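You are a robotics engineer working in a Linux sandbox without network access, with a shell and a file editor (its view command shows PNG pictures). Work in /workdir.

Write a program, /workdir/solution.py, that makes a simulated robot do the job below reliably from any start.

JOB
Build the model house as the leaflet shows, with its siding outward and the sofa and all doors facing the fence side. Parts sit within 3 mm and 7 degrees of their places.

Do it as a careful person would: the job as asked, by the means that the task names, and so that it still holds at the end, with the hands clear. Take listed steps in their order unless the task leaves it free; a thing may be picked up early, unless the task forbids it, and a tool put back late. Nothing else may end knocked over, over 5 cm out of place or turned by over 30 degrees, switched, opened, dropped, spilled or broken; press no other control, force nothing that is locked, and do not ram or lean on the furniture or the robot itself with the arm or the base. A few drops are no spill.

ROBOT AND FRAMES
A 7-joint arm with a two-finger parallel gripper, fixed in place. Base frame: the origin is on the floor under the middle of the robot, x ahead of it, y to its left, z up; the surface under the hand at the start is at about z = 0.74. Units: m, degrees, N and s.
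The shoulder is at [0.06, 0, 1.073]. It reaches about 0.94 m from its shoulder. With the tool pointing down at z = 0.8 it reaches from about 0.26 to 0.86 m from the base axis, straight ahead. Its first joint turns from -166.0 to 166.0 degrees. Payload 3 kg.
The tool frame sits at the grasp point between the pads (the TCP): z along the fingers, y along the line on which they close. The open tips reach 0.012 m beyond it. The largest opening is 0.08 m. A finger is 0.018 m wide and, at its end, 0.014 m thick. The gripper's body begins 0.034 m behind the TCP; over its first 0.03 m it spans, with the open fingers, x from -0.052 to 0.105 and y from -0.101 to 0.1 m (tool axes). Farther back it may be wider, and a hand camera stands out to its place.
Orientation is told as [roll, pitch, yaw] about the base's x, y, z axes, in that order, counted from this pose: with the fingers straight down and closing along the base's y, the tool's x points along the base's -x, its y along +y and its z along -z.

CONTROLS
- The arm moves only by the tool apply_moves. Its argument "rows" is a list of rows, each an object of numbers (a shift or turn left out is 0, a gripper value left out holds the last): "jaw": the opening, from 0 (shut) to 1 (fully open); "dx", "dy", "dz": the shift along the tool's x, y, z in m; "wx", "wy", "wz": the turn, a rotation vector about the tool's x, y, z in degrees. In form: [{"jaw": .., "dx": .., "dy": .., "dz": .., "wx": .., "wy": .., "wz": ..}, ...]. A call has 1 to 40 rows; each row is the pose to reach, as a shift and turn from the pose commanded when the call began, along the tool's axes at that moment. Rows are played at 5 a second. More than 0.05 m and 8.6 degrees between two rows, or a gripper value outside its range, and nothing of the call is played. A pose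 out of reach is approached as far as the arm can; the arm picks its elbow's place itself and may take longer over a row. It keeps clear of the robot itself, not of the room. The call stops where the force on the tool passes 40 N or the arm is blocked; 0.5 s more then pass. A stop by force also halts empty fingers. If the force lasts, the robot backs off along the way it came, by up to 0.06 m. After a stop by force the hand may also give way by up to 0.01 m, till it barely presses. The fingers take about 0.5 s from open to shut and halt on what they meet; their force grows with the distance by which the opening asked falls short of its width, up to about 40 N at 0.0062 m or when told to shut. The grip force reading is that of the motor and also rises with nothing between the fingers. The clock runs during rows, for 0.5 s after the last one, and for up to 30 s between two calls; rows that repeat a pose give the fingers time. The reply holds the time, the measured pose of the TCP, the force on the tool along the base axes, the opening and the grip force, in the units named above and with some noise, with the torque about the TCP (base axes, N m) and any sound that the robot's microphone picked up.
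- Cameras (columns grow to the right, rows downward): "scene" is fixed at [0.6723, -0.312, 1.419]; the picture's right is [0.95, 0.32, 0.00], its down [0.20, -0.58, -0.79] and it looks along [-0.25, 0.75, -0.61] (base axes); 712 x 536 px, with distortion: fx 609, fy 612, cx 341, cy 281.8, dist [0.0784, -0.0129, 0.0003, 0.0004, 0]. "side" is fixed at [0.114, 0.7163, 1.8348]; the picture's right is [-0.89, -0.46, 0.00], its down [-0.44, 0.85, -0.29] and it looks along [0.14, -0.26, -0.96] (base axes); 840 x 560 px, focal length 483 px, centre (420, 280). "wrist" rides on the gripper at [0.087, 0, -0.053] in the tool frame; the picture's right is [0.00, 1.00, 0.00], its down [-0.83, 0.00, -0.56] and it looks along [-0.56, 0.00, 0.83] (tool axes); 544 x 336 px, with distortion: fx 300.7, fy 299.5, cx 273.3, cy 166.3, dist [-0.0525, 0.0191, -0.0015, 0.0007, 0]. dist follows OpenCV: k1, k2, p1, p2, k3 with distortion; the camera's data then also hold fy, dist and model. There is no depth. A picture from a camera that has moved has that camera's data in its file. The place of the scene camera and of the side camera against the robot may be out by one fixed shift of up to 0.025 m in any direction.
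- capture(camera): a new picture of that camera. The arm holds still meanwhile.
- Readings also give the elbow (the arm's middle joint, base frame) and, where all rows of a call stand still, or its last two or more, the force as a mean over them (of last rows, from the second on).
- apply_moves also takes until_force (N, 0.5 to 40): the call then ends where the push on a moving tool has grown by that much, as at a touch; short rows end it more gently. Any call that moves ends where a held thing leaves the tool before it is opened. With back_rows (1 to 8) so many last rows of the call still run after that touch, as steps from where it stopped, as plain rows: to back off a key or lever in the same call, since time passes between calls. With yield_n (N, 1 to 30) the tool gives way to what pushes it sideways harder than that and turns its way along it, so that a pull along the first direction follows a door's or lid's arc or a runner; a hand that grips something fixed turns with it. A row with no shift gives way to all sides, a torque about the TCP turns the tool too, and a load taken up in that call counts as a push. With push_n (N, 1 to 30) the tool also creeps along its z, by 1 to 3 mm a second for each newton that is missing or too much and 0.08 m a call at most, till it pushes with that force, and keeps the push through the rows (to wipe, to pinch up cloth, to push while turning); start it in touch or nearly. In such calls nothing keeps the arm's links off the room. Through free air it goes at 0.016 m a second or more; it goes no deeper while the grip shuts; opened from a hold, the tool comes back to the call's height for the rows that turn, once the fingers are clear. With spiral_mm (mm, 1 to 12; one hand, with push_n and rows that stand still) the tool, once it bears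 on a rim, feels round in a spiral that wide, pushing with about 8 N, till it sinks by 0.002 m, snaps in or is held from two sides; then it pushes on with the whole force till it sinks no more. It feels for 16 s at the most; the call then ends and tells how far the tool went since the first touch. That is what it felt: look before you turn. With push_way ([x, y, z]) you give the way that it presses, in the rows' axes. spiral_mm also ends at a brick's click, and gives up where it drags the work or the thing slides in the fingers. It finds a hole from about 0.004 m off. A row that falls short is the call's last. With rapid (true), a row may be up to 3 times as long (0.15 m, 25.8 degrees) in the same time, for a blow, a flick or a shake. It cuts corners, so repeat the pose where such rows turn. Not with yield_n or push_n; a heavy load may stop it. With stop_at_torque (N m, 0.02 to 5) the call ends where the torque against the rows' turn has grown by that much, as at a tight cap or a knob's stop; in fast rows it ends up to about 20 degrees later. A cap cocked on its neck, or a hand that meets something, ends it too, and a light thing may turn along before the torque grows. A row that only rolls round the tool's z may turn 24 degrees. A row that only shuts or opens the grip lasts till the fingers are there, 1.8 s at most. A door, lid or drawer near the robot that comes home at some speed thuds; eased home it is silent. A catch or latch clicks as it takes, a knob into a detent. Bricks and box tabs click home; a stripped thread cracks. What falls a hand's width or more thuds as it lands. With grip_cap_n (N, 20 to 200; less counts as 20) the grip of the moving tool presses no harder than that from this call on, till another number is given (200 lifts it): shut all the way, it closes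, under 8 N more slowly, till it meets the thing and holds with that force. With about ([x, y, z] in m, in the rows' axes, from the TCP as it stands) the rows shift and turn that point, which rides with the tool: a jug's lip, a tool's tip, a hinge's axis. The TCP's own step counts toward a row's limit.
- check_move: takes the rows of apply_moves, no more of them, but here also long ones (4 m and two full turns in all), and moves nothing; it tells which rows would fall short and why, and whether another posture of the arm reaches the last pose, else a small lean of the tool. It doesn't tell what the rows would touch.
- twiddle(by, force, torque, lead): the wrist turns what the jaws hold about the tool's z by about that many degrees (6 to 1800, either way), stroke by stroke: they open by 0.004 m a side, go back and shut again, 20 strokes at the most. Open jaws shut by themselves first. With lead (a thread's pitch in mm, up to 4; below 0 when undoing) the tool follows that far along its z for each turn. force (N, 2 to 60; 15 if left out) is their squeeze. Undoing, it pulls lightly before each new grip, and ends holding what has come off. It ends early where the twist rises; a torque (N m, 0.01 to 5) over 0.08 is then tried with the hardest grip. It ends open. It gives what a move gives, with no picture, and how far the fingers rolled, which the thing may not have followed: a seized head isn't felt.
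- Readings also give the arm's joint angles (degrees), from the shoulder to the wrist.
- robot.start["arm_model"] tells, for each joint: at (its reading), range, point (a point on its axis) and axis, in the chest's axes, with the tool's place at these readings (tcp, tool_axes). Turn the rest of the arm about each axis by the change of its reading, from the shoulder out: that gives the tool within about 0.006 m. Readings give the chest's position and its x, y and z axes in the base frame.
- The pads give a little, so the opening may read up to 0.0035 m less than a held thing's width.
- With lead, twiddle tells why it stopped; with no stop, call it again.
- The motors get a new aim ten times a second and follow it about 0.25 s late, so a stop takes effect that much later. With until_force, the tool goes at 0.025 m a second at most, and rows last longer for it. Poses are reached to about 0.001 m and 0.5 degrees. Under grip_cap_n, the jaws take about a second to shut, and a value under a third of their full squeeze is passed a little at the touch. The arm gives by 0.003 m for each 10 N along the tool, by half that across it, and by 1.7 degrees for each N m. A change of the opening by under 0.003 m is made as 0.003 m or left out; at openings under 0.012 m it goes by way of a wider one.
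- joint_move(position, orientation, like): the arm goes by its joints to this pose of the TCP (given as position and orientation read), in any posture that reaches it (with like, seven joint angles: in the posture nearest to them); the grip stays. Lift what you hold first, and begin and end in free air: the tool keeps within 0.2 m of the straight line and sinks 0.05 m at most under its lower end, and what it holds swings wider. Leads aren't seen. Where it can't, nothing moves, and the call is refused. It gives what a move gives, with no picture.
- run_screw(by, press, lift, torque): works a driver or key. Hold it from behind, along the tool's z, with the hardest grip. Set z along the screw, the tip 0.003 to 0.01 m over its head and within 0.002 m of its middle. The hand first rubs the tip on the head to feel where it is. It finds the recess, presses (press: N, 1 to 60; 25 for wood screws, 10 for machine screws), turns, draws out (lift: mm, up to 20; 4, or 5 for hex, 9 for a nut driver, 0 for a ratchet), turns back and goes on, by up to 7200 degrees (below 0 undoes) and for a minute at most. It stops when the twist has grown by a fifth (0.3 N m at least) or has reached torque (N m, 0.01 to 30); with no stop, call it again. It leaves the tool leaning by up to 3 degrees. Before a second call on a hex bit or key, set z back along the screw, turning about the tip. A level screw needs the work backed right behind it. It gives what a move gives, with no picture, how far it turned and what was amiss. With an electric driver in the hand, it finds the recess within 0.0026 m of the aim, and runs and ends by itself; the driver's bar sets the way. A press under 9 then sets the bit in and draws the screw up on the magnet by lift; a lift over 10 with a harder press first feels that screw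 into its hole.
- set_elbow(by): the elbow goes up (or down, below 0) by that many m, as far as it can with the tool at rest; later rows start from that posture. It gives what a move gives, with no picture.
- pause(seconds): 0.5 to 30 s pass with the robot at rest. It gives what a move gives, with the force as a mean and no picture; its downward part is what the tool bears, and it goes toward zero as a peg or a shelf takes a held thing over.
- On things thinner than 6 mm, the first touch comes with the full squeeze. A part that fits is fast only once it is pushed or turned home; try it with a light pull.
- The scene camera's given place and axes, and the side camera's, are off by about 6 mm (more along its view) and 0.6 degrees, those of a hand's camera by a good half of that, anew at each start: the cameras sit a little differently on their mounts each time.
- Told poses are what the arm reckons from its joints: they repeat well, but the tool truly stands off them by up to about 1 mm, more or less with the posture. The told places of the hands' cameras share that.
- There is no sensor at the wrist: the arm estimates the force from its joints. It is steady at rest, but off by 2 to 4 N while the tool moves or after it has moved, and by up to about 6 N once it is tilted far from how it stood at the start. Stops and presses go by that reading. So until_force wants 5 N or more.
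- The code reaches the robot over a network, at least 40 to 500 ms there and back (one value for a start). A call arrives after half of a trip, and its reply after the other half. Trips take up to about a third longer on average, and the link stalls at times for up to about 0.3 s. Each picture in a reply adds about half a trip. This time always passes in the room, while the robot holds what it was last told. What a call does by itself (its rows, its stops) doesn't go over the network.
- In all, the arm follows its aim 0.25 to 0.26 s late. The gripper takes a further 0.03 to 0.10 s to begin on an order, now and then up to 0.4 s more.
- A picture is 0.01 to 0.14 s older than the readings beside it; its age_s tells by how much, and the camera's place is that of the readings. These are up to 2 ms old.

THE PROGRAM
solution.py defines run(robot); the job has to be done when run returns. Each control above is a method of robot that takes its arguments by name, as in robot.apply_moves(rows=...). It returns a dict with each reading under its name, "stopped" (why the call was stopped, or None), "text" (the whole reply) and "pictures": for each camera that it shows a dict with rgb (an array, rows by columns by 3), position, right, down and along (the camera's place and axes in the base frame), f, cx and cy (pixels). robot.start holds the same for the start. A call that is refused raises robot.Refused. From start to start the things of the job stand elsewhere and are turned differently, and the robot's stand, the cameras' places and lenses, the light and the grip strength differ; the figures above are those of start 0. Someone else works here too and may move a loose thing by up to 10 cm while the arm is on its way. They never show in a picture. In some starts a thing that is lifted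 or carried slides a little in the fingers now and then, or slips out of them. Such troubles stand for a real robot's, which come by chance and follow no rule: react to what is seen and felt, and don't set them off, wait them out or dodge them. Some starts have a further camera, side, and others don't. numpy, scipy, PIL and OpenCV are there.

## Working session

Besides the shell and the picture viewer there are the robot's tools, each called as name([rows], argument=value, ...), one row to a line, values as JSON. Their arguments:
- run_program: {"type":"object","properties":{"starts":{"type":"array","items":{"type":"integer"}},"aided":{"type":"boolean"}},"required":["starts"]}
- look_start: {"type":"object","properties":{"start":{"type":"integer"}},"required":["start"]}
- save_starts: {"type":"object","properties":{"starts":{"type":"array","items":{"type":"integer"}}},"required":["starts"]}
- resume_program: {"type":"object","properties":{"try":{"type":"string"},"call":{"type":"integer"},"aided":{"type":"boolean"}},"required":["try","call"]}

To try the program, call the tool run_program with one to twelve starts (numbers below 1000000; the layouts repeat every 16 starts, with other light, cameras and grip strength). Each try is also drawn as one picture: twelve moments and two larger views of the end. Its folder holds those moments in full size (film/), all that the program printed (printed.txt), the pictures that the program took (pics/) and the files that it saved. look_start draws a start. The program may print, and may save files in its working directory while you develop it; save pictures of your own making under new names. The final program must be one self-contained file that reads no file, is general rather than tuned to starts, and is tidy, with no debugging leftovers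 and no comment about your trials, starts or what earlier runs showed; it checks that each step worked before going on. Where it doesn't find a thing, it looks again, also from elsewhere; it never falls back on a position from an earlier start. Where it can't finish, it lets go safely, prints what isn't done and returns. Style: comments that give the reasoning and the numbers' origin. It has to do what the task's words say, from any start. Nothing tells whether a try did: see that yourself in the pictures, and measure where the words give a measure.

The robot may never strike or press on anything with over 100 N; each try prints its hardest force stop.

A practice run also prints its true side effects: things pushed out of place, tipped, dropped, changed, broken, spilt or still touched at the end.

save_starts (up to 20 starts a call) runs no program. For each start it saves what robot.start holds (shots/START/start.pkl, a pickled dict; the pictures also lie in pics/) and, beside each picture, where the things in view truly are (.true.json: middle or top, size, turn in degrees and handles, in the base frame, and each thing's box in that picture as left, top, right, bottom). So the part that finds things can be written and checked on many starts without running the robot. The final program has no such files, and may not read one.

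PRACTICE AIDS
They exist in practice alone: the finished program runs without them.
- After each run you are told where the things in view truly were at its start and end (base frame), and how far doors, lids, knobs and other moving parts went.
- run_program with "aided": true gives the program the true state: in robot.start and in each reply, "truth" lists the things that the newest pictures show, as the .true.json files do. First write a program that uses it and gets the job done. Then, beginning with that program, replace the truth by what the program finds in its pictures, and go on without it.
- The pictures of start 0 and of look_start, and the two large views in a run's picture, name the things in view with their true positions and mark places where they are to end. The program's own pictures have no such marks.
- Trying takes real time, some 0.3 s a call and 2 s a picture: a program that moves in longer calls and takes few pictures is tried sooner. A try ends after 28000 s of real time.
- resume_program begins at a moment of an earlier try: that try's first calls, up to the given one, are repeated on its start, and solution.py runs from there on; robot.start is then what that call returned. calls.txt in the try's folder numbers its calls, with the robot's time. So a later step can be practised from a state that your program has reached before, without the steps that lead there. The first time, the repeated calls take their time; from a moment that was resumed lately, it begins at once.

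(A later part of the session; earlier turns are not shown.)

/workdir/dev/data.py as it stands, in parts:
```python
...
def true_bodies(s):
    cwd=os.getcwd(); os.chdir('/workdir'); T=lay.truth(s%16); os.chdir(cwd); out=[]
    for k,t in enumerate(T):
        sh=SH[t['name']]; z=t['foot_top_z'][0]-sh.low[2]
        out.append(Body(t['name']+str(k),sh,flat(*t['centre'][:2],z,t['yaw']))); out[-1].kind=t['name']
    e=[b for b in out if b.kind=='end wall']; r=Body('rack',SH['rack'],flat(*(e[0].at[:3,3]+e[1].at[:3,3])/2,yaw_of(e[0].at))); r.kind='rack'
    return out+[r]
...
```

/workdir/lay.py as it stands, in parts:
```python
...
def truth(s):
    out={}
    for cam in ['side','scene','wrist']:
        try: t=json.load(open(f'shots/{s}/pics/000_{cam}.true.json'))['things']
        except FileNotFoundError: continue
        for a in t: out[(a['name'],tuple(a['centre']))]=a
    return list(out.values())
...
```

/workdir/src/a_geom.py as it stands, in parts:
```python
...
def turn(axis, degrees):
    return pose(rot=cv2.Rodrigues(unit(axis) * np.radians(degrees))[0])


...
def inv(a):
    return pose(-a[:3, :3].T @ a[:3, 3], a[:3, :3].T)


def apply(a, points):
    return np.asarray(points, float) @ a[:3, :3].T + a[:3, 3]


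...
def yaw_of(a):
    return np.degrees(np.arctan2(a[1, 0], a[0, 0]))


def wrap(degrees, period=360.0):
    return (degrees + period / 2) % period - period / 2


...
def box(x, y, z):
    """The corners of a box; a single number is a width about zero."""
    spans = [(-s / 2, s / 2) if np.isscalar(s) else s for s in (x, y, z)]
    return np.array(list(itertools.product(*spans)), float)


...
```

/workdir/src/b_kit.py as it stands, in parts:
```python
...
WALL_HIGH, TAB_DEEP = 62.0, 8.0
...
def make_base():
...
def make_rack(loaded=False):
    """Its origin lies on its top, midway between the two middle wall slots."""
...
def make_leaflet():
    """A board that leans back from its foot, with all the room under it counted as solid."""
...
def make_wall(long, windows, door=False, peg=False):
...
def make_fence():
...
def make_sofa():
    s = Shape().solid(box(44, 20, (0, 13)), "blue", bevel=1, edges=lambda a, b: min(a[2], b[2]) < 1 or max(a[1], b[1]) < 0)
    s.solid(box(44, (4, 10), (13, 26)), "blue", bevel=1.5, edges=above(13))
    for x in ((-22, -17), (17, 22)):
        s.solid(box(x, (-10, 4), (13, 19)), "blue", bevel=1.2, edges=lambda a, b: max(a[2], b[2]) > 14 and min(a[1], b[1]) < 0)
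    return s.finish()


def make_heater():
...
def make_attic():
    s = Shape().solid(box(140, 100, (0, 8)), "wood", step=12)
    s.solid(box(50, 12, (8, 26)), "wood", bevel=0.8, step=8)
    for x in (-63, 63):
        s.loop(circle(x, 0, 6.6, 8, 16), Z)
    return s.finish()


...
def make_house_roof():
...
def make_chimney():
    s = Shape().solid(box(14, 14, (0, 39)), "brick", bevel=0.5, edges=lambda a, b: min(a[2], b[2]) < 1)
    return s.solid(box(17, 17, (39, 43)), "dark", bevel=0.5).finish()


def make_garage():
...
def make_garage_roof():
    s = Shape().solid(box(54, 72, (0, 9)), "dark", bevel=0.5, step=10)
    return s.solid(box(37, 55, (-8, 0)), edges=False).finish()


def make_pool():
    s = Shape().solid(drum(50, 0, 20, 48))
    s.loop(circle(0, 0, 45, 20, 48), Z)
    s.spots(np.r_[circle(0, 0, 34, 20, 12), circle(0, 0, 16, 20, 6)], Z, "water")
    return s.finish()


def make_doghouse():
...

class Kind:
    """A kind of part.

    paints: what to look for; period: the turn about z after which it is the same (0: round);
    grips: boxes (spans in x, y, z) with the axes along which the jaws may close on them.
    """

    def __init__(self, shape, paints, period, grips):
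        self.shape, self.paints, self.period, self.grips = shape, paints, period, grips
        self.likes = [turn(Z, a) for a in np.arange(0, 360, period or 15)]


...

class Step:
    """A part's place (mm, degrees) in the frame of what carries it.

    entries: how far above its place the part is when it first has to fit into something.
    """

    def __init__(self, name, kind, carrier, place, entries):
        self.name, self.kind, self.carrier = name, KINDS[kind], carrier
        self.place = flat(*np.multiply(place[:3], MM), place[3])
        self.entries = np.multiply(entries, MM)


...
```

```bash
cd /workdir && cat src/e_arm.py src/f_plan.py; cat dev/build.py dev/x_survey.py dev/data.py lay.py
```

```text
# ---------------------------------------------------------------- the arm

DOWN = pose(rot=np.diag([-1.0, 1.0, -1.0]))   # the tool at orientation [0, 0, 0]
# From the arm model: the shoulder, the two long links with their elbow offset,
# and the way from the TCP back and aside to the wrist's middle joint.
SHOULDER = np.array([0.06, 0.0, 1.073])
UPPER_ARM, FOREARM, ELBOW_ASIDE, WRIST_BACK, WRIST_ASIDE = 0.316, 0.384, 0.0825, 0.207, 0.088
JOINT_RANGES = np.array([(-164, 164), (-99, 99), (-164, 164), (27, 174),
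                         (-164, 164), (-33, 179), (-209, 119)], float)


def signed_angle(a, b, axis):
    return np.degrees(np.arctan2(np.linalg.det([a, b, axis]), a @ b))


def reach_for(tool):
    """The joint angles that reach a pose with the elbow straight up, the wrist's place and its
    hinge; None if the pose is out of reach."""
    along = tool[:3, 2]
    flange = tool[:3, 3] - WRIST_BACK * along - SHOULDER
    upper, fore = np.hypot(UPPER_ARM, ELBOW_ASIDE), np.hypot(FOREARM, ELBOW_ASIDE)
    lead1, lead2 = np.arctan2(ELBOW_ASIDE, UPPER_ARM), np.arctan2(ELBOW_ASIDE, FOREARM)
    forearm = unit(flange * [1, 1, 0])
    # The wrist's offset lies in the plane of forearm and tool, which depends on it in turn.
    for _ in range(6):
        aside = unit(forearm - (forearm @ along) * along)
        aside *= np.sign(aside[:2] @ flange[:2])
        wrist = flange - WRIST_ASIDE * aside
        span, out = np.linalg.norm(wrist), unit(wrist * [1, 1, 0])
        if not fore - upper < span < fore + upper:
            return None
        bend = np.arccos((span ** 2 - upper ** 2 - fore ** 2) / (2 * upper * fore)) + lead1 + lead2
        lift = np.arccos((span ** 2 + upper ** 2 - fore ** 2) / (2 * span * upper))
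        lean = np.arccos(wrist[2] / span) - lift - lead1
        forearm = np.sin(lean + bend) * out + np.cos(lean + bend) * Z
    hinge = np.cross(aside, along)
    angles = [signed_angle(X, out, Z), np.degrees(lean), 0, np.degrees(bend),
              signed_angle(np.cross(Z, out), hinge, forearm), signed_angle(forearm, along, hinge),
              wrap(signed_angle(-aside, tool[:3, 0], along) + 45) - 45]
    return np.array(angles), wrist + SHOULDER, hinge


def joint_room(tool):
    """How many degrees the tightest joint has left at this pose."""
    reach = reach_for(tool)
    if reach is None:
        return -np.inf
    return min((reach[0] - JOINT_RANGES[:, 0]).min(), (JOINT_RANGES[:, 1] - reach[0]).min())


def bearing(point):
    return np.degrees(np.arctan2(point[1] - SHOULDER[1], point[0] - SHOULDER[0]))


def stance(tool):
    """The tool's twist and lean (two angles) against the arm's own direction.

    The twist is counted so that it never runs through the last joint's stop.
    """
    rot = turn(Z, -bearing(tool[:3, 3])) @ tool @ DOWN
    twist = wrap(np.degrees(np.arctan2(rot[1, 0] - rot[0, 1], rot[0, 0] + rot[1, 1])) - 45) + 45
    return np.r_[twist, np.degrees(step_of(rot @ turn(Z, -twist))[3:5])]


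def with_stance(point, angles):
    lean = from_step(np.radians([0, 0, 0, angles[1], angles[2], 0]))
    return pose(point) @ turn(Z, bearing(point)) @ lean @ turn(Z, angles[0]) @ DOWN


def swing(a, b):
    """Poses on the way from a to b: straight, but bent round the robot where it is near."""
    near = min(0.30, *(np.linalg.norm((t[:3, 3] - SHOULDER)[:2]) for t in (a, b)))
    first, last = stance(a), stance(b)
    count = int(max(apart(a, b)[0] / 0.04, np.abs(last - first).max() / 15)) + 1
    out = []
    for share in np.arange(1, count + 1) / count:
        point = (1 - share) * a[:3, 3] + share * b[:3, 3] - SHOULDER
        point[:2] *= max(1, near / np.linalg.norm(point[:2]))
        out.append(with_stance(point + SHOULDER, first + share * (last - first)))
    return out


def between(a, b, share):
    return a @ from_step(share * step_of(inv(a) @ b))


class Arm:
    """Moves the tool through poses, and keeps the last readings."""
    ROW_SHIFT, ROW_TURN = 0.045, 8.0   # just under the limits for a row

    def __init__(self, robot):
        self.robot = robot
        self.note(robot.start)
        self.aim = self.at

    def note(self, reply):
        rot = Rotation.from_euler("xyz", reply["orientation"], degrees=True).as_matrix()
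        self.at = pose(reply["position"], rot) @ DOWN
        self.width, self.joints = reply["grip_width"], np.array(reply["joint angles"])
        self.force, self.stopped = np.array(reply["ft_force"]), reply["stopped"]

    def rows(self, poses):
        steps = [step_of(inv(self.aim) @ p) for p in poses]
        return [dict(zip(("dx", "dy", "dz", "wx", "wy", "wz"),
                         map(float, np.r_[s[:3], np.degrees(s[3:])]))) for s in steps]

    def play(self, poses, opening=None, **options):
        """One call. After a stop the arm's aim is the place where the tool got to."""
        rows = self.rows(poses)
        for row in rows if opening is not None else ():
            row["jaw"] = float(np.clip(opening / FULL_OPENING, 0, 1))
        self.note(self.robot.apply_moves(rows=rows, **options))
        there = not self.stopped and apart(self.at, poses[-1])[0] < 4 * MM
        self.aim = poses[-1] if there else self.at
        return there

    def go(self, path, opening=None, row=ROW_SHIFT, **options):
        """Follows a list of poses, starting and ending gently; tells whether it got there."""
        path = [self.aim, *path]
        sizes = [apart(a, b) for a, b in zip(path, path[1:])]
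        marks = np.cumsum([0] + [max(d / row, angle / self.ROW_TURN, 1e-6) for d, angle in sizes])
        ease = np.ones(int(marks[-1]) + 3 if marks[-1] > 1 else 1)
        if len(ease) > 2:
            ease[[0, -1]] = 0.35
            ease[[1, -2]] = 0.7 if len(ease) > 4 else ease[[1, -2]]
        poses = []
        for mark in np.cumsum(ease) / ease.sum() * marks[-1]:
            k = min(np.searchsorted(marks, mark), len(sizes)) - 1
            poses.append(between(path[k], path[k + 1], (mark - marks[k]) / (marks[k + 1] - marks[k])))
        while poses:
            # Rotation vectors are taken from the call's first pose, so a call turns by 70 degrees at most.
            count = next((i for i, p in enumerate(poses) if apart(self.aim, p)[1] > 170), len(poses))
            count = min(count, 40)
            if not self.play(poses[:count], opening, **options):
                return False
            poses = poses[count:]
        return True

    def can_follow(self, path):
        path = path[::-1][::-(-len(path) // 40)][::-1]
        return "would fall short" not in self.robot.check_move(rows=self.rows(path))

    def look(self):
        return View(self.robot.capture(camera="wrist")["pictures"]["wrist"], self.width)


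def aimed(target, heading, dip, distance):
    """The tool pose whose camera looks at a point, along a heading and this far below level."""
    own_dip = np.degrees(np.arcsin(TOLD_MOUNT[2, 2]))
    tool = turn(Z, heading) @ turn(Y, dip - own_dip) @ DOWN
    return pose(target - apply(tool @ TOLD_MOUNT, distance * Z)) @ tool
# ---------------------------------------------------------------- planning grasps

def skin(corners, step):
    """Points about a step apart (mm in, m out) on the faces of a convex solid."""
    points = []
    for a, b, c in corners[ConvexHull(corners).simplices]:
        n = int(max(np.linalg.norm([a - b, b - c, c - a], axis=1)) / step) + 1
        points += [a + (b - a) * i / n + (c - a) * j / n for i in range(n + 1) for j in range(n + 1 - i)]
    _, first = np.unique(np.round(np.array(points) / step), axis=0, return_index=True)
    return np.r_[corners, np.array(points)[first]] * MM


# The hand in tool axes, from its data and side views: body, plug, camera, its bracket and the
# last link with its handle. A finger is taken as the hull of its tip and its slanting shank.
HAND = np.concatenate([
    skin(np.r_[box(36, 202, (-35, -34)), box(64, 206, (-105, -95))], 8),
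    skin(box((-53, -20), 36, (-100, -44)), 8), skin(box((72, 106), 40, (-75, -36)), 8),
    skin(box((20, 85), 30, (-100, -58)), 12), skin(drum(190, -150, -108, 16), 20)])
FINGER_SKIN = skin(np.r_[box(18, (0, 14.4), (-5, 12)), box(21, (0, 27), (-34, -21))], 3)
PAD = box(18, 0, (-5, 11))[[0, 1, 4, 5]]
PAD_SPOTS = np.array([(x, 0, z) for x in np.linspace(-8, 8, 9) for z in np.linspace(-4, 10, 8)])
WRIST_RADIUS = 0.062


def finger_points(opening):
    one = FINGER_SKIN + opening / 2 * Y
    return np.r_[one, one * [1, -1, 1]]


class Room:
    """Obstacles, each with all that lies under it: what clears them can also go straight up."""

    def __init__(self, bodies):
        self.solids = []
        for body in bodies:
            for planes, corners in zip(body.shape.solids, body.shape.corners):
                planes = planes @ inv(body.at)
                corners = apply(body.at, corners)
                low, high = corners.min(0), corners.max(0)
                self.solids.append((planes[planes[:, 2] > -0.5], low, high))

    def gap(self, points, enough):
        """The least distance (a lower bound) of the points from the obstacles, up to enough."""
        least, low, high = enough, points.min(0), points.max(0)
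        for planes, own_low, own_high in self.solids:
            if (low - own_high).max() < least and (own_low - high)[:2].max() < least:
                near = points[(points < own_high + least).all(1) & (points > own_low - least)[:, :2].all(1)]
                if len(near):
                    least = min(least, (near @ planes[:, :3].T + planes[:, 3]).max(1).min())
        return least

    def hand_gap(self, tool, enough):
        """The same for the hand without its fingers, and for the wrist."""
        reach = reach_for(tool)
        if reach is None:
            return -np.inf
        wrist = reach[1] + np.outer([-0.05, 0, 0.05], reach[2])
        return min(self.gap(apply(tool, HAND), enough), self.gap(wrist, enough + WRIST_RADIUS) - WRIST_RADIUS)


class Grasp:
    """The tool's pose in a part's frame, the width between the pads, and how poor a hold it is."""

    def __init__(self, tool, width, cost):
        self.tool, self.width, self.cost = tool, width, cost


def make_grasps(kind):
    shape, out = kind.shape, []
    for corners, axes in kind.grips:
        low, high = corners.min(0), corners.max(0)
        middle, half = (low + high) / 2, (high - low) / 2
        for k in map("xyz".index, axes):
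            i, j = [n for n in range(3) if n != k]
            marks = [sorted({0.0, *(s * (half[n] - d) for s in (-1, 1) for d in (-5, -2, 1, 5, 9) if d < half[n])})
                     for n in (i, j)]
            # A face narrower than the pad is held as well as it can be once the pad covers it.
            full = min(len(PAD_SPOTS), np.prod(np.minimum(2 * half[[i, j]], 16)) / 4)
            for angle, a, b in itertools.product(range(0, 360, 15), *marks):
                closing = np.eye(3)[k]
                along = apply(turn(closing, angle), -np.eye(3)[j])
                tool = pose(middle + a * np.eye(3)[i] + b * np.eye(3)[j], np.c_[np.cross(closing, along), closing, along])
                pad = apply(tool, PAD_SPOTS)
                touch = pad[(np.abs(pad - middle) <= half + 0.01)[:, [i, j]].all(1)]
                if len(touch) < 0.33 * full or len(touch) < 8:
                    continue
                # Off-centre holds let the part's weight and the push of seating it turn it.
                lever = touch.mean(0) - shape.middle / MM
                cost = 3 * max(0, 1 - len(touch) / full) + 0.02 * np.linalg.norm(lever[:2])
                cost += 0.02 * abs(tool[:3, 0] @ (touch.mean(0) - tool[:3, 3])) + 0.004 * 2 * half[k]
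                tool[:3, 3] *= MM
                depth = ((shape.hull - tool[:3, 3]) @ -along).max()
                if depth < 0.031 or shape.clearance(apply(tool, HAND[::3])).min() > 4 * MM:
                    out += [Grasp(tool @ turn(Z, flip), 2 * half[k] * MM, cost) for flip in (0, 180)]
    return out


class Hold:
    """A way to have a grasp on a part that lies somewhere: the tool's pose and the jaws' opening."""

    def __init__(self, like, tool, opening, cost):
        self.like, self.tool, self.opening, self.cost = like, tool, opening, cost


def lean_of(tool):
    return np.degrees(np.arccos(np.clip(-tool[2, 2], -1, 1)))


def lean_cost(tool):
    lean = lean_of(tool)
    return np.inf if lean > 53 else lean / 30 + (lean / 40) ** 2


def hold_at(room, body, like, grasp, taking):
    """Judges one grasp on a body in one of its like poses; None if it can't be had there."""
    at = body.at @ like
    tool = at @ grasp.tool
    joints = min(joint_room(tool), joint_room(raised(tool, 0.07)))
    if joints < 3:
        return None
    hand = room.hand_gap(tool, 15 * MM)
    if hand < 3 * MM:
        return None
    best = None
    for spare in (7 * MM, 4 * MM, 2 * MM) if taking else (3 * MM, 2 * MM):
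        opening = min(grasp.width + 2 * spare, FULL_OPENING)
        points = finger_points(opening)
        gap = room.gap(apply(tool, points), 4 * MM)
        own = min(body.shape.clearance(apply(inv(at) @ raised(tool, h), points)).min() for h in (0, 0.008, 0.02))
        if gap > 1 * MM and own > 0.9 * MM:
            cost = (0.004 / gap - 1) * 1.5 + max(0, (0.005 if taking else 0.003) / own - 1)
            if best is None or cost < best[0]:
                best = cost, opening
            if cost == 0:
                break
    if best is None:
        return None
    cost = best[0] + lean_cost(tool) + (0.015 / hand - 1) + max(0, 20 / joints - 1) / 2
    # Near the robot the wrist folds up and the arm turns awkward; a camera that faces it sees less.
    cost += 0.002 * abs(stance(tool)[0])
    return Hold(like, tool, best[1], cost)


class Planner:
    """Finds how to take a part from where it lies to another pose."""

    def __init__(self, kind, room):
        self.kind, self.room, self.judged = kind, room, {}
        if not hasattr(kind, "grasps"):
            kind.grasps = make_grasps(kind)
        self.alongs = np.array([g.tool[:3, 2] for g in kind.grasps])
        self.own_costs = np.array([g.cost for g in kind.grasps])

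    def least_costs(self, body):
        """For each grasp, what its lean alone costs at best on this body."""
        down = np.max([-(self.alongs @ (body.at @ like)[2, :3]) for like in self.kind.likes], axis=0)
        lean = np.degrees(np.arccos(np.clip(down, -1, 1)))
        return np.where(lean > 53, np.inf, lean / 30 + (lean / 40) ** 2)

    def hold(self, body, index, taking):
        if (body, index, taking) not in self.judged:
            grasp, best = self.kind.grasps[index], None
            tools = [body.at @ like @ grasp.tool for like in self.kind.likes]
            floors = [lean_cost(t) + 0.002 * abs(stance(t)[0]) for t in tools]
            for k in np.argsort(floors):
                if floors[k] >= (best.cost if best else np.inf):
                    break
                hold = hold_at(self.room, body, self.kind.likes[k], grasp, taking)
                if hold and (best is None or hold.cost < best.cost):
                    best = hold
            self.judged[body, index, taking] = best
        return self.judged[body, index, taking]

    def carry(self, start, end, limit=np.inf):
        """The cheapest (cost, grasp, hold at the start, hold at the end), or None."""
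        floors = self.own_costs + self.least_costs(start) + self.least_costs(end)
        best = None
        for index in np.argsort(floors):
            if floors[index] >= limit - 0.3:
                break
            take = self.hold(start, index, True)
            leave = take and self.hold(end, index, False)
            if leave and self.own_costs[index] + take.cost + leave.cost < limit:
                limit = self.own_costs[index] + take.cost + leave.cost
                best = limit, self.kind.grasps[index], take, leave
        return best
"""build.py mod... : concatenates src modules (and dev/*.py extras) into solution.py"""
import sys,os
parts=[]
for m in sys.argv[1:]:
    f=f'/workdir/src/{m}.py' if os.path.exists(f'/workdir/src/{m}.py') else f'/workdir/dev/{m}.py'
    parts.append(open(f).read().strip('\n'))
open('/workdir/solution.py','w').write('\n\n\n'.join(parts)+'\n')
import pickle,time
def run(robot):
    arm=Arm(robot); t0=time.time()
    v=View(robot.start['pictures']['scene']); r,g,b=cv2.split(v.smooth)
    m=(g>1.18*r)&(g>1.35*b)&(g>25)
    ys,xs=np.nonzero(m)
    rays=np.c_[(xs-v.centre[0])/v.focal[0],(ys-v.centre[1])/v.focal[1],np.ones(len(xs))]@v.told[:3,:3].T
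    P=v.told[:3,3]+rays*((0.76-v.told[2,3])/rays[:,2])[:,None]; P=P[(np.hypot(P[:,0],P[:,1])<0.85)]
    c=np.median(P,0); P=P[np.linalg.norm(P-c,axis=1)<0.22]; c=(np.percentile(P,3,0)+np.percentile(P,97,0))/2
    az=bearing(c); print('base',c,az)
    out=[]
    def visit(t):
        path=swing(arm.aim,t); ok=arm.go(path)
        print(ok,arm.stopped,np.round(arm.joints),np.round(posture(t)),np.round(apart(arm.at,t),4),round(time.time()-t0,1))
        out.append((robot.capture(camera='wrist')['pictures']['wrist'],arm.width,arm.at,arm.joints))
    arm.go([raised(arm.aim,1.10-arm.aim[2,3])])
    side=1 if bearing(arm.at[:3,3])>az else -1
    for rad,dip,azs in ((0.24,66,(50,17,-17,-50)),(0.44,62,(-52,-17,17,52))):
        for a in azs:
            h=az+side*a; eye=SHOULDER*[1,1,0]+rad*turn(Z,h)[:3,0]+1.15*Z
            visit(aimed(eye,h,dip,0))
    for tw,dip in ((150,62),(75,56),(-80,56),(0,75)):
        visit(aimed(c,az+tw,dip,0.30 if tw!=150 else 0.34) if tw!=150 else aimed(c-0.04*turn(Z,az)[:3,0],az+tw,72,0.36))
    pickle.dump(out,open('views.pkl','wb'))
"""dev: survey data with true poses"""
exec(open('/workdir/dev/geo.py').read())
sys.path.insert(0,'/workdir'); import lay
np.set_printoptions(suppress=True,linewidth=170,precision=3)
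SH={'garden base':make_base(),'end wall':make_wall(96,[0],peg=True),'window wall':make_wall(119,[-37,0,37]),'door wall':make_wall(119,[-37,37],door=True),
'fence panel':make_fence(),'model sofa':make_sofa(),'model water heater':make_heater(),'attic floor':make_attic(),'house roof':make_house_roof(),'chimney':make_chimney(),
'model garage':make_garage(),'garage roof':make_garage_roof(),'model pool':make_pool(),'model doghouse':make_doghouse(),'rack':make_rack()}
def true_bodies(s):
    cwd=os.getcwd(); os.chdir('/workdir'); T=lay.truth(s%16); os.chdir(cwd); out=[]
    for k,t in enumerate(T):
        sh=SH[t['name']]; z=t['foot_top_z'][0]-sh.low[2]
        out.append(Body(t['name']+str(k),sh,flat(*t['centre'][:2],z,t['yaw']))); out[-1].kind=t['name']
    e=[b for b in out if b.kind=='end wall']; r=Body('rack',SH['rack'],flat(*(e[0].at[:3,3]+e[1].at[:3,3])/2,yaw_of(e[0].at))); r.kind='rack'
    return out+[r]
def survey(s,run='008'):
    V=[]
    for p,w,at,j in pickle.load(open(f'/workdir/runs/{run}_start{s}/views.pkl','rb')):
        v=View(p,w); v.tool0=v.tool.copy(); V.append(v)
    return V
def calibrated(s):
    m,white,L=pickle.load(open('/workdir/dev/cal008.pkl','rb'))[s]; S=Sight(); S.mount=m; B=[]
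    for n,k,at in L: B.append(Body(n,SH[k],at)); B[-1].kind=k
    return survey(s),S,B,white
import json,numpy as np,cv2,pickle
def truth(s):
    out={}
    for cam in ['side','scene','wrist']:
        try: t=json.load(open(f'shots/{s}/pics/000_{cam}.true.json'))['things']
        except FileNotFoundError: continue
        for a in t: out[(a['name'],tuple(a['centre']))]=a
    return list(out.values())
if __name__=='__main__':
  tiles=[]
  for s in range(16):
    T=truth(s)
    im=np.full((450,450,3),255,np.uint8)
    P=lambda x,y:(int(225-(y-0.25)*300),int(350-x*300))
    for r in (0.26,0.86): cv2.circle(im,P(0,0),int(r*300),(200,200,200))
    print('start',s,len(T))
    for a in T:
        c=np.array(a['centre'][:2]);y=np.radians(a['yaw']);R=np.array([[np.cos(y),-np.sin(y)],[np.sin(y),np.cos(y)]])
        pts=np.array([P(*(c+R@(np.array(a['size'][:2])/2*k))) for k in [(1,1),(1,-1),(-1,-1),(-1,1)]])
        cv2.polylines(im,[pts],True,(0,0,0))
        cv2.putText(im,a['name'].replace('model ','')[:5],P(*c),0,0.3,(0,0,255))
        if s<2 or a['name']=='garden base': print('  ',a['name'],a['centre'],a['size'],a['yaw'],a['foot_top_z'],'r=%.2f'%np.hypot(*c))
    rs=[np.hypot(*a['centre'][:2]) for a in T]; print('   r',min(rs),max(rs))
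    cv2.putText(im,str(s),(10,30),0,1,(255,0,0),2)
    tiles.append(im)
  cv2.imwrite('/tmp/lay.png',np.vstack([np.hstack(tiles[i*4:i*4+4]) for i in range(4)]))
```

```bash
cd /workdir && cat dev/geo.py dev/explib.py dev/mont.py; cat /tmp/f.py /tmp/p.py; ls runs
```

```text
"""dev: bundle fit with per-edge offset report"""
import sys,pickle,glob,os
def load(*mods):
    g={}
    for m in mods: exec(compile(open(f'/workdir/src/{m}.py').read(),m,'exec'),g)
    return g
globals().update(load('a_geom','b_kit','c_view'))
def views(pat):
    out=[]
    for f in sorted(sum([glob.glob(p) for p in pat.split()],[])):
        d=pickle.load(open(f,'rb')); v=View(d['pictures']['wrist'],d.get('grip_width',0.08)); v.f=f; v.d=d; v.tool0=v.tool.copy(); out.append(v)
    return out
def bundle(S,V,bodies,sig,reaches=(8,6,4,3,2,2,2,2),mount=True,vs=(0.2,0.02),fix=(),use=None,cut=1.0):
    nb=len(bodies); N=6*(nb+1+len(V)); at0=[b.at.copy() for b in bodies]
    def six(t,r): return np.r_[np.ones(3)*t*MM,np.ones(3)*np.radians(r)]
    for reach in reaches:
        H=np.zeros((N,N)); g=np.zeros(N); rec=[]
        for j,v in enumerate(V):
            for i,b in enumerate(bodies):
                if use and not use(v,b): continue
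                idx,off,w,J=S.measure(v,b,list(bodies)+list(fix),reach)
                w=w/(1+(off/(0.25*reach*cut))**2)**2
                Jb=J@carry_over(S.in_camera(v,b))
                cols=np.r_[6*i:6*i+6,6*nb:6*nb+6,6*(nb+1+j):6*(nb+2+j)]
                A=np.c_[Jb,-J,(0 if b.held else -1)*J@carry_over(inv(S.mount))]
                H[np.ix_(cols,cols)]+=A.T@(A*w[:,None]); g[cols]+=A.T@(w*off); rec.append((i,j,idx,off,w,Jb))
        pri=[(step_of(inv(at0[i])@b.at),np.r_[np.array(sig[i][:3])*MM,np.radians(sig[i][3:])]) for i,b in enumerate(bodies)]
        pri.append((step_of(inv(TOLD_MOUNT)@S.mount),six(3,0.4)) if mount else (np.zeros(6),six(1e-3,1e-4)))
        pri+=[(step_of(inv(v.tool0)@v.tool),six(*vs)) for v in V]
        for k,(e,s) in enumerate(pri):
            H[6*k:6*k+6,6*k:6*k+6]+=np.diag(1/s**2); g[6*k:6*k+6]-=e/s**2
        d=np.linalg.solve(H,g).reshape(-1,6)
        for i,b in enumerate(bodies): b.at=b.at@from_step(d[i])
        S.mount=S.mount@from_step(d[nb])
        for j,v in enumerate(V): v.tool=v.tool@from_step(d[nb+1+j])
    o=np.concatenate([r[3] for r in rec]); w=np.concatenate([r[4] for r in rec])
    print('n',len(o),'wmean %.2f rms %.3f'%(w.mean(),np.sqrt((w*o*o).sum()/w.sum())),'mount',fmt(inv(TOLD_MOUNT)@S.mount))
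    return rec
def fmt(a):
    s=step_of(a); return np.round(np.r_[s[:3]*1000,np.degrees(s[3:])],2).tolist()
def report(rec,bodies,i,minw=4):
    sh=bodies[i].shape
    R=[r for r in rec if r[0]==i]; idx=np.concatenate([r[2] for r in R]); off=np.concatenate([r[3] for r in R]); w=np.concatenate([r[4] for r in R]); J=np.concatenate([r[5] for r in R])[:,:3]*MM
    line=sh.line_of[idx]
    for l,(a,b,n1,n2,bv,ro) in enumerate(sh._lines):
        m=line==l
        if w[m].sum()<minw or np.linalg.norm(a-b)<5.5: continue
        H=J[m].T@(J[m]*w[m,None]); d=np.linalg.solve(H+np.eye(3)*np.trace(H)*0.01,J[m].T@(w[m]*off[m]))
        print(' ',np.round(a,1).tolist(),np.round(b,1).tolist(),'w%d/%d'%(w[m].sum(),m.sum()),np.round(d,2).tolist())
def draw(S,v,bodies,sc=2,fix=(),crop=None):
    im=cv2.resize((255*(v.rgb[:,:,::-1]/255)**0.75).astype(np.uint8),None,fx=sc,fy=sc,interpolation=cv2.INTER_CUBIC); U=[]
    for b in bodies:
        idx,pts,uv,n=S.outline(v,b,list(bodies)+list(fix)); U.append(uv)
        for u in uv: cv2.circle(im,tuple(np.round(((u+0.5)*sc-0.5)*8).astype(int)),6,(255,0,255),-1,cv2.LINE_AA,3)
    if crop:
        U=np.concatenate(U); c=((U.min(0)+U.max(0))/2*sc).astype(int) if len(U) else (0,0); im=cv2.getRectSubPix(im,(crop,crop),(float(c[0]),float(c[1])))
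    return np.ascontiguousarray(im[::-1,::-1])
def tile(ims,cols,out='/tmp/a.png'):
    h=max(i.shape[0] for i in ims);w=max(i.shape[1] for i in ims); M=np.zeros((-(-len(ims)//cols)*h,cols*w,3),np.uint8)
    for k,i in enumerate(ims): M[k//cols*h:k//cols*h+i.shape[0],k%cols*w:k%cols*w+i.shape[1]]=i
    cv2.imwrite(out,M)
def rectify(S,v,at,xr,yr,res=0.2,plane='xy',c=0):
    xs,ys=np.meshgrid(np.arange(xr[0],xr[1],res),np.arange(yr[1],yr[0],-res)); o=np.full(xs.size,float(c))
    P={'xy':np.c_[xs.ravel(),ys.ravel(),o],'xz':np.c_[xs.ravel(),o,ys.ravel()],'yz':np.c_[o,xs.ravel(),ys.ravel()]}[plane]*MM
    uv,_=v.pixels(apply(inv(S.mount)@inv(v.tool)@at,P))
    return cv2.remap(v.rgb,uv.reshape(xs.shape+(2,)).astype(np.float32),None,cv2.INTER_CUBIC)
def steps(S,v,at,a,b,thr=3):
    """colour steps on the segment a-b (mm, body frame), averaged over given parallel offsets"""
    a=np.array(a,float);b=np.array(b,float); L=np.linalg.norm(b-a); t=np.arange(0,L,0.05); P=a+t[:,None]*(b-a)/L
    uv,_=v.pixels(apply(inv(S.mount)@inv(v.tool)@at,P*MM)); f=sample(cv2.GaussianBlur(v.rgb,(0,0),0.7),uv)
    g=np.linalg.norm(ndimage.gaussian_filter1d(f,5,axis=0,order=1),axis=1)*20
    k=np.argmax(np.abs(b-a)); return [(round(float(P[i,k]),2),int(g[i])) for i in range(1,len(t)-1) if g[i]>g[i-1] and g[i]>=g[i+1] and g[i]>thr]
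import numpy as np, cv2, pickle, time
from scipy.spatial.transform import Rotation as Rot
R0=np.diag([-1.,1,-1])
def rpy2R(o): return Rot.from_euler('xyz',o,degrees=True).as_matrix()@R0
def R2rpy(R): return Rot.from_matrix(R@R0).as_euler('xyz',degrees=True)
def Rz(a): return Rot.from_euler('z',a,degrees=True).as_matrix()
CAMP=np.array([0.087,0,-0.053]); CAMA=np.array([-0.5616,0,0.8274])
class Arm:
    def __init__(s,robot):
        s.r=robot; s.last=robot.start; s.p=np.array(s.last['position']); s.R=rpy2R(s.last['orientation']); s.n=0
    def go(s,p,R,jaw=None,step=0.04,**kw):
        p=np.array(p,float)
        for _ in range(3):
            d=s.R.T@(p-s.p); w=Rot.from_matrix(s.R.T@R).as_rotvec(degrees=True)
            n=int(max(1,np.ceil(np.linalg.norm(d)/step),np.ceil(np.linalg.norm(w)/8)))
            rows=[]
            for i in range(1,min(n,38)+1):
                f=i/n; row=dict(zip(['dx','dy','dz','wx','wy','wz'],map(float,np.r_[d*f,w*f])))
                if jaw is not None: row['jaw']=jaw
                rows.append(row)
            s.last=s.r.apply_moves(rows=rows,**kw)
            s.p=s.p+s.R@d*f; s.R=s.R@Rot.from_rotvec(w*f,degrees=True).as_matrix()
            if s.last['stopped'] or np.linalg.norm(s.p-s.last['position'])>0.004:
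                print('STOP',s.last['text']); s.p=np.array(s.last['position']); s.R=rpy2R(s.last['orientation']); break
            if f==1: break
        return s.last
    def jm(s,p,R,like=None):
        kw={} if like is None else dict(like=list(map(float,like)))
        s.last=s.r.joint_move(position=list(map(float,p)),orientation=list(map(float,R2rpy(R))),**kw)
        s.p=np.array(s.last['position']); s.R=rpy2R(s.last['orientation']); return s.last
    def snap(s,name,cam='wrist'):
        r=s.r.capture(camera=cam); s.n+=1
        pickle.dump(r,open(f'{s.n:03d}_{name}.pkl','wb')); return r
def lookpose(target,az,el,dist):
    """camera looks along azimuth az, el degrees below level"""
    tilt=55.83-el
    R=Rz(az)@Rot.from_euler('y',-tilt,degrees=True).as_matrix()@R0
    c=np.array(target)-R@CAMA*dist
    return c-R@CAMP,R
import cv2,glob,sys,pickle,numpy as np
# mont.py out scale cols rot files...
out,sc,cols,rot=sys.argv[1],float(sys.argv[2]),int(sys.argv[3]),int(sys.argv[4])
ims=[]
for f in sys.argv[5:]:
    if f.endswith('.pkl'):
        d=pickle.load(open(f,'rb')); p=list(d['pictures'].values())[0] if 'pictures' in d else d; im=np.ascontiguousarray(p['rgb'][:,:,::-1])
    else: im=cv2.imread(f)
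    if rot: im=cv2.rotate(im,cv2.ROTATE_180)
    im=cv2.resize(im,None,fx=sc,fy=sc,interpolation=cv2.INTER_CUBIC if sc>=1 else cv2.INTER_AREA)
    cv2.putText(im,f.split('/')[-1],(5,15),0,0.5,(0,255,255),1)
    ims.append(im)
h=max(i.shape[0] for i in ims);w=max(i.shape[1] for i in ims)
rows=-(-len(ims)//cols)
M=np.zeros((rows*h,cols*w,3),np.uint8)
for k,i in enumerate(ims): M[k//cols*h:k//cols*h+i.shape[0],k%cols*w:k%cols*w+i.shape[1]]=i
cv2.imwrite(out,M)
exec(open('/workdir/dev/data.py').read())
exec(open('/workdir/src/d_find.py').read(),globals())
import time
K={'garden base':('green',360),'rack':('slate',360),'house roof':('red',360),'attic floor':('wood',180),'model garage':('yellow',360),'garage roof':('dark',180),'model pool':('water',0),
 'model sofa':('blue',360),'model doghouse':('orange',360),'chimney':('brick dark',90),'model water heater':('steel',0)}
LF=make_leaflet(); SH['rack']=make_rack(True)
for s in map(int,sys.argv[1:]):
    V,S0,B,white=calibrated(s); S=Finder(); S.mount=S0.mount; S.take_white(V[8:]); V=V[:8]+V[11:]
    known=[]; t0=time.time(); table=S.table_outline(V,B[0].at[:2,3],0.74); print('start',s,end=': ')
    for kind,(paint,period) in K.items():
        sh=SH[kind]; z=0.74-sh.low[2]; body=Body(kind,sh,np.eye(4)); t1=time.time()
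        h=0.74+(sh.high[2]-sh.low[2])*0.6 if kind not in('rack','garden base') else 0.76
        seeds=S.seeds(V,sh,tuple(paint.split()),h,B[0].at[:2,3],0.75,known); seeds=seeds[table.clearance(seeds*[1,1,0]+0.73*Z)<0.005][:4 if paint!='steel' else 8]; res=[]
        for k,p in enumerate(seeds):
            vs=S.best_views(V,p,3)
            if not vs: continue
            starts=turned_about_middle(sh,shift(p[0],p[1],z)@pose(-sh.middle*[1,1,0]),Z,np.arange(0,period+1e-3,turn_step(sh)))
            r=S.locate(vs,body,known,starts,0.01+0.5*sh.radius); res.append((r[0],k,r[1:]))
            if r[0].merit>1.35 and paint!='steel': break
        res.sort(key=lambda r:-r[0].merit); f,k,rest=res[0]; b=f.body; t=[x for x in B if x.kind==kind][0]
        d=np.linalg.norm(apply(b.at,sh.middle)-apply(t.at,sh.middle))*1000; dy=wrap(yaw_of(b.at)-yaw_of(t.at),period or 1e-9)
        bad=d>2 or abs(wrap(dy,180))>4
        if bad and d>4: pickle.dump((s,kind,b.at),open('/tmp/bad_%d_%s.pkl'%(s,kind[-4:]),'wb'))
        if bad or k or f.merit<1.35 or paint=='steel': print('%s%s seed%d e%.2f p%.2f err %.1f %.0f other %s;'%('BAD ' if bad else '',kind[-6:],k,f.edges,f.paint,d,dy,['%.2f/%.2f'%(x[0].edges,x[0].paint) for x in res[1:3]]),end=' ')
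        elif abs(dy)>90: print('flip',kind[-8:],'%.2f;'%(f.merit-rest[0].merit),end=' ')
        known.append(b)
        if kind=='garden base':
            away=b.at@turn(Z,0 if b.at[:2,1]@b.at[:2,3]>0 else 180); lb=Body('leaflet',LF,np.eye(4)); vs=S.best_views(V,apply(away,[0,0.22,0.04]),4)
            r=S.locate(vs,lb,known,[away@flat(0,0.2,-0.02,a) for a in range(-27,28,3)],0.15); known.append(r[0].body)
            if 0:print('leaf %.2f %.2f'%(r[0].edges,r[0].paint),np.round(fmt(inv(away)@r[0].body.at))[[0,1,2,5]],end='; ')
        if kind=='rack': known+=[x for x in B if 'wall' in x.kind or 'fence' in x.kind]
    print('%.0fs'%(time.time()-t0))
exec(open('/workdir/dev/data.py').read())
for m in ('d_find','e_arm','f_plan'): exec(open(f'/workdir/src/{m}.py').read(),globals())
import time
LEAF={0:(-52,161,5),1:(2,169,2),2:(-7,207,6),3:(58,206,-2),4:(34,161,1),5:(22,167,1),6:(-38,148,2),7:(48,186,7),8:(39,147,1),9:(45,151,-3),10:(-42,212,-12),11:(33,168,-10)}
TK={'sofa':'model sofa','heater':'model water heater','garage':'model garage','pool':'model pool','doghouse':'model doghouse','fence':'fence panel'}
LF=make_leaflet(); TABLE=Body('table',Shape().solid(box(3000,3000,(700,740))).finish() if 0 else Shape().solid(box(3000,3000,(700,740)),edges=False).finish(),np.eye(4))
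print(len(HAND),len(FINGER_SKIN))
for s in map(int,sys.argv[1:]):
    B=true_bodies(s); base=B[0]; away=base.at@turn(Z,0 if base.at[:2,1]@base.at[:2,3]>0 else 180); l=LEAF.get(s,(0,150,0))
    B+=[Body('leaf',LF,away@flat(l[0]*MM,l[1]*MM,-0.02,l[2])),TABLE]; built={'base':base}; print('start',s); out=''
    for st in STEPS:
        kn=[k for k,v in KINDS.items() if v is st.kind][0]; cands=[b for b in B if getattr(b,'kind','')==TK.get(kn,kn)]
        goal=Body(st.name,st.kind.shape,built[st.carrier].at@st.place); t0=time.time(); res=[]
        for b in cands:
            P=Planner(st.kind,Room([x for x in B if x is not b])); res.append((P.carry(b,goal),b,P))
        res.sort(key=lambda r:r[0][0] if r[0] else 1e9); r,b,P=res[0]
        if r:
            c,g,t,lv=r
            if c>2.5 or s==0: print('  %-11s c%.1f (g%.1f t%.1f l%.1f) w%.0f at%s lean %.0f/%.0f tw %.0f/%.0f gap %.0f/%.0f jr %.0f/%.0f op %.0f/%.0f %.1fs'%(st.name,c,g.cost,t.cost,lv.cost,g.width/MM,np.round(g.tool[:3,3]/MM),lean_of(t.tool),lean_of(lv.tool),stance(t.tool)[0],stance(lv.tool)[0],P.room.hand_gap(t.tool,.03)/MM,P.room.hand_gap(lv.tool,.03)/MM,joint_room(t.tool),joint_room(lv.tool),t.opening/MM,lv.opening/MM,time.time()-t0))
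        else: print('  %-11s NONE %.1fs'%(st.name,time.time()-t0))
        B.remove(b); B.append(goal); built[st.name]=goal
002_start3
003_start3
004_start3
005_start10
006_start10
007_start10
008_start0
008_start1
008_start10
008_start11
008_start2
008_start3
008_start4
008_start5
008_start6
008_start7
008_start8
008_start9
```

View /workdir/start0/pics/000_scene.png

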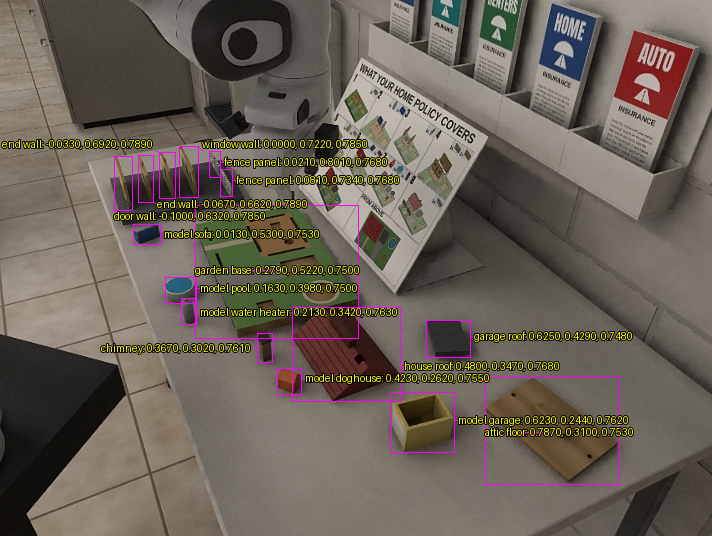

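```bash
cd /workdir && ls runs/008_start0 runs/008_start0/film | head -40; cat runs/008_start0/calls.txt | head -20; python -c "
import lay
for a in lay.truth(0): print(a)
" | head -5
```

```text
runs/008_start0:
calls.txt
film
film.png
pics
printed.txt
solution.py
views.pkl

runs/008_start0/film:
00_0s.png
01_6s.png
02_6s.png
03_12s.png
04_12s.png
05_18s.png
06_18s.png
07_25s.png
08_25s.png
09_32s.png
10_32s.png
11_33s.png
1 1.7 s apply_moves
2 4.1 s apply_moves
3 4.1 s capture
4 6.2 s apply_moves
5 6.2 s capture
6 8.2 s apply_moves
7 8.3 s capture
8 11.9 s apply_moves
9 12.0 s capture
10 12.8 s apply_moves
11 12.9 s capture
12 15.3 s apply_moves
13 15.4 s capture
14 17.8 s apply_moves
15 17.9 s capture
16 20.3 s apply_moves
17 20.4 s capture
18 25.4 s apply_moves
19 27.2 s apply_moves
20 27.2 s capture
{'name': 'garden base', 'centre': [0.279, 0.522, 0.75], 'size': [0.33, 0.21, 0.02], 'yaw': -49.0, 'tilt': 0, 'foot_top_z': [0.74, 0.76], 'box': [212, -9, 535, 134]}
{'name': 'end wall', 'centre': [-0.067, 0.662, 0.789], 'size': [0.096, 0.006, 0.078], 'yaw': -48.0, 'tilt': 0, 'foot_top_z': [0.75, 0.827]}
{'name': 'end wall', 'centre': [-0.033, 0.692, 0.789], 'size': [0.096, 0.006, 0.078], 'yaw': -48.0, 'tilt': 0, 'foot_top_z': [0.75, 0.827]}
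{'name': 'window wall', 'centre': [0.0, 0.722, 0.785], 'size': [0.119, 0.006, 0.07], 'yaw': -48.0, 'tilt': 0, 'foot_top_z': [0.75, 0.82]}
{'name': 'door wall', 'centre': [-0.1, 0.632, 0.785], 'size': [0.119, 0.006, 0.07], 'yaw': -48.0, 'tilt': 0, 'foot_top_z': [0.75, 0.82]}
```

```bash
cd /workdir && cat > /tmp/d.py <<'E'
exec(open('/workdir/dev/data.py').read())
import collections
D=collections.defaultdict(list)
for s in range(16):
    B=true_bodies(s); base=B[0]; rack=B[-1]; away=base.at@turn(Z,0 if base.at[:2,1]@base.at[:2,3]>0 else 180)
    o=inv(away)[:3,3]; print(s,'robot',np.round(o[:2]*1000),'rack',np.round(apply(inv(away),rack.at[:3,3])[:2]*1000),round(wrap(yaw_of(rack.at)-yaw_of(away),180)),'az',round(np.degrees(np.arctan2(base.at[1,3],base.at[0,3]))),'head',round(yaw_of(away)+90))
    for b in B: D[b.kind].append(np.r_[apply(inv(away),b.at[:3,3])[:2]*1000,np.hypot(b.at[0,3]-0.06,b.at[1,3])*1000])
for k,v in D.items(): v=np.array(v); print(k,np.round(v.min(0)),np.round(v.max(0)))
E
python /tmp/d.py
```

```text
0 robot [ 211. -553.] rack [-333. -147.] 1 az 62 head 41
1 robot [  82. -552.] rack [-325.  -70.] 18 az 51 head 43
2 robot [ 216. -487.] rack [-316. -108.] 16 az 59 head 35
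3 robot [ 119. -578.] rack [-338.    5.] -8 az 56 head 44
4 robot [  72. -606.] rack [-335.  -90.] 17 az 53 head 46
5 robot [ 281. -511.] rack [-334. -130.] 22 az -17 head -46
6 robot [ 292. -555.] rack [-339. -113.] 1 az 27 head -1
7 robot [  77. -592.] rack [-356. -117.] -10 az 53 head 46
8 robot [ 151. -564.] rack [-274. -109.] 1 az 60 head 45
9 robot [ 143. -511.] rack [-325.   26.] 4 az 20 head 4
10 robot [ -29. -493.] rack [-323.   30.] 1 az 10 head 13
11 robot [  84. -571.] rack [-317.   35.] 9 az 14 head 6
12 robot [ 207. -564.] rack [-348.  -68.] -17 az 63 head 43
13 robot [  85. -516.] rack [-320.   42.] 26 az 54 head 45
14 robot [ 258. -527.] rack [-360.  -26.] -19 az 27 head 1
15 robot [ 117. -559.] rack [-303.  -72.] 16 az 53 head 41
garden base [ -0.   0. 435.] [  0.   0. 576.]
end wall [-367. -169.  539.] [-273.   62.  766.]
window wall [-359.  -79.  617.] [-275.  103.  781.]
door wall [-381. -214.  502.] [-272.  -19.  742.]
fence panel [-425.  -20.  659.] [-233.  183.  859.]
model sofa [-395. -243.  313.] [ 245. -133.  623.]
model water heater [-190. -249.  225.] [404. 151. 604.]
attic floor [262.  23. 490.] [508. 258. 823.]
house roof [ 260. -144.  354.] [319.  37. 567.]
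chimney [-179. -242.  227.] [418. 180. 698.]
model garage [ 163. -223.  292.] [552. 227. 767.]
garage roof [ 219. -284.  372.] [506. 317. 773.]
model pool [-236. -255.  284.] [ 326. -136.  496.]
model doghouse [  91. -115.  448.] [516. 224. 776.]
rack [-360. -147.  558.] [-274.   42.  759.]
```

```bash
cd /workdir && cp -r src /tmp/src_old && python - <<'E'
import re
p='src/b_kit.py'; s=open(p).read()
i=s.index('class Kind:'); j=s.index('class Step:')
s=s[:i]+'''def kind(shape, paints, period, grips=()):
    """Tells a shape what a search for it and a grasp on it have to know.

    paints: what to look for; period: the turn about z after which it is the same (0: round);
    grips: boxes with the axes along which the jaws may close on them.
    """
    shape.paints, shape.period, shape.grips = paints, period, grips
    shape.likes = [turn(Z, a) for a in np.arange(0, 360, period or 15)]
    return shape


def wall_kind(long, windows, **features):
    return kind(make_wall(long, windows, **features), ("yellow", "wood"), 360,
                [(box(long, 6, (0, WALL_HIGH)), "y"), (box(long - 24, 6, (-TAB_DEEP, WALL_HIGH)), "z")])


BASE = kind(make_base(), ("green",), 360)
RACK, FULL_RACK = kind(make_rack(), ("slate",), 360), kind(make_rack(loaded=True), ("slate",), 360)
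LEAFLET = make_leaflet()
LOOSE = {   # the large and plain ones first: each one found narrows the search for the rest
    "house roof": kind(make_house_roof(), ("red",), 360, [(box((-43, 27), 12, (40, 56)), "y")]),
    "attic floor": kind(make_attic(), ("wood",), 180, [(box(50, 12, (8, 26)), "y")]),
    "garage": kind(make_garage(), ("yellow",), 360, [(box(48, 66, (0, 44)), "xy")]),
    "garage roof": kind(make_garage_roof(), ("dark",), 180, [(box(54, 72, (0, 9)), "xy")]),
    "pool": kind(make_pool(), ("water",), 0, [(box(6, 50, (0, 20)), "y")]),
    "sofa": kind(make_sofa(), ("blue",), 360, [(box(44, 20, (0, 19)), "x"), (box(44, 20, (0, 17)), "y")]),
    "doghouse": kind(make_doghouse(), ("orange",), 360, [(box(22, 28, (0, 20)), "x"), (box(20, 28, (0, 24)), "y")]),
    "chimney": kind(make_chimney(), ("brick", "dark"), 90, [(box(17, 17, (39, 43)), "y")]),
    "heater": kind(make_heater(), ("steel",), 0, [(box(6, 18, (0, 39)), "y")]),
}
WALLS = {"end wall": wall_kind(96, [0], peg=True), "door wall": wall_kind(119, [-37, 37], door=True),
         "window wall": wall_kind(119, [-37, 0, 37])}
FENCE = kind(make_fence(), ("white",), 180, [(box(76, 4.5, (0, 28)), "xy")])
KINDS = {**LOOSE, **WALLS, "fence": FENCE}


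'''+s[j:]
s=s.replace('''    def __init__(self, name, kind, carrier, place, entries):
        self.name, self.kind, self.carrier = name, KINDS[kind], carrier''','''    def __init__(self, name, part, carrier, place, entries):
        self.name, self.shape, self.carrier = name, KINDS[part], carrier''')
open(p,'w').write(s)
E
grep -n "kind" src/f_plan.py
```

```text
68:def make_grasps(kind):
69:    shape, out = kind.shape, []
70:    for corners, axes in kind.grips:
147:    def __init__(self, kind, room):
148:        self.kind, self.room, self.judged = kind, room, {}
149:        if not hasattr(kind, "grasps"):
150:            kind.grasps = make_grasps(kind)
151:        self.alongs = np.array([g.tool[:3, 2] for g in kind.grasps])
152:        self.own_costs = np.array([g.cost for g in kind.grasps])
156:        down = np.max([-(self.alongs @ (body.at @ like)[2, :3]) for like in self.kind.likes], axis=0)
162:            grasp, best = self.kind.grasps[index], None
163:            tools = [body.at @ like @ grasp.tool for like in self.kind.likes]
168:                hold = hold_at(self.room, body, self.kind.likes[k], grasp, taking)
185:                best = limit, self.kind.grasps[index], take, leave
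```

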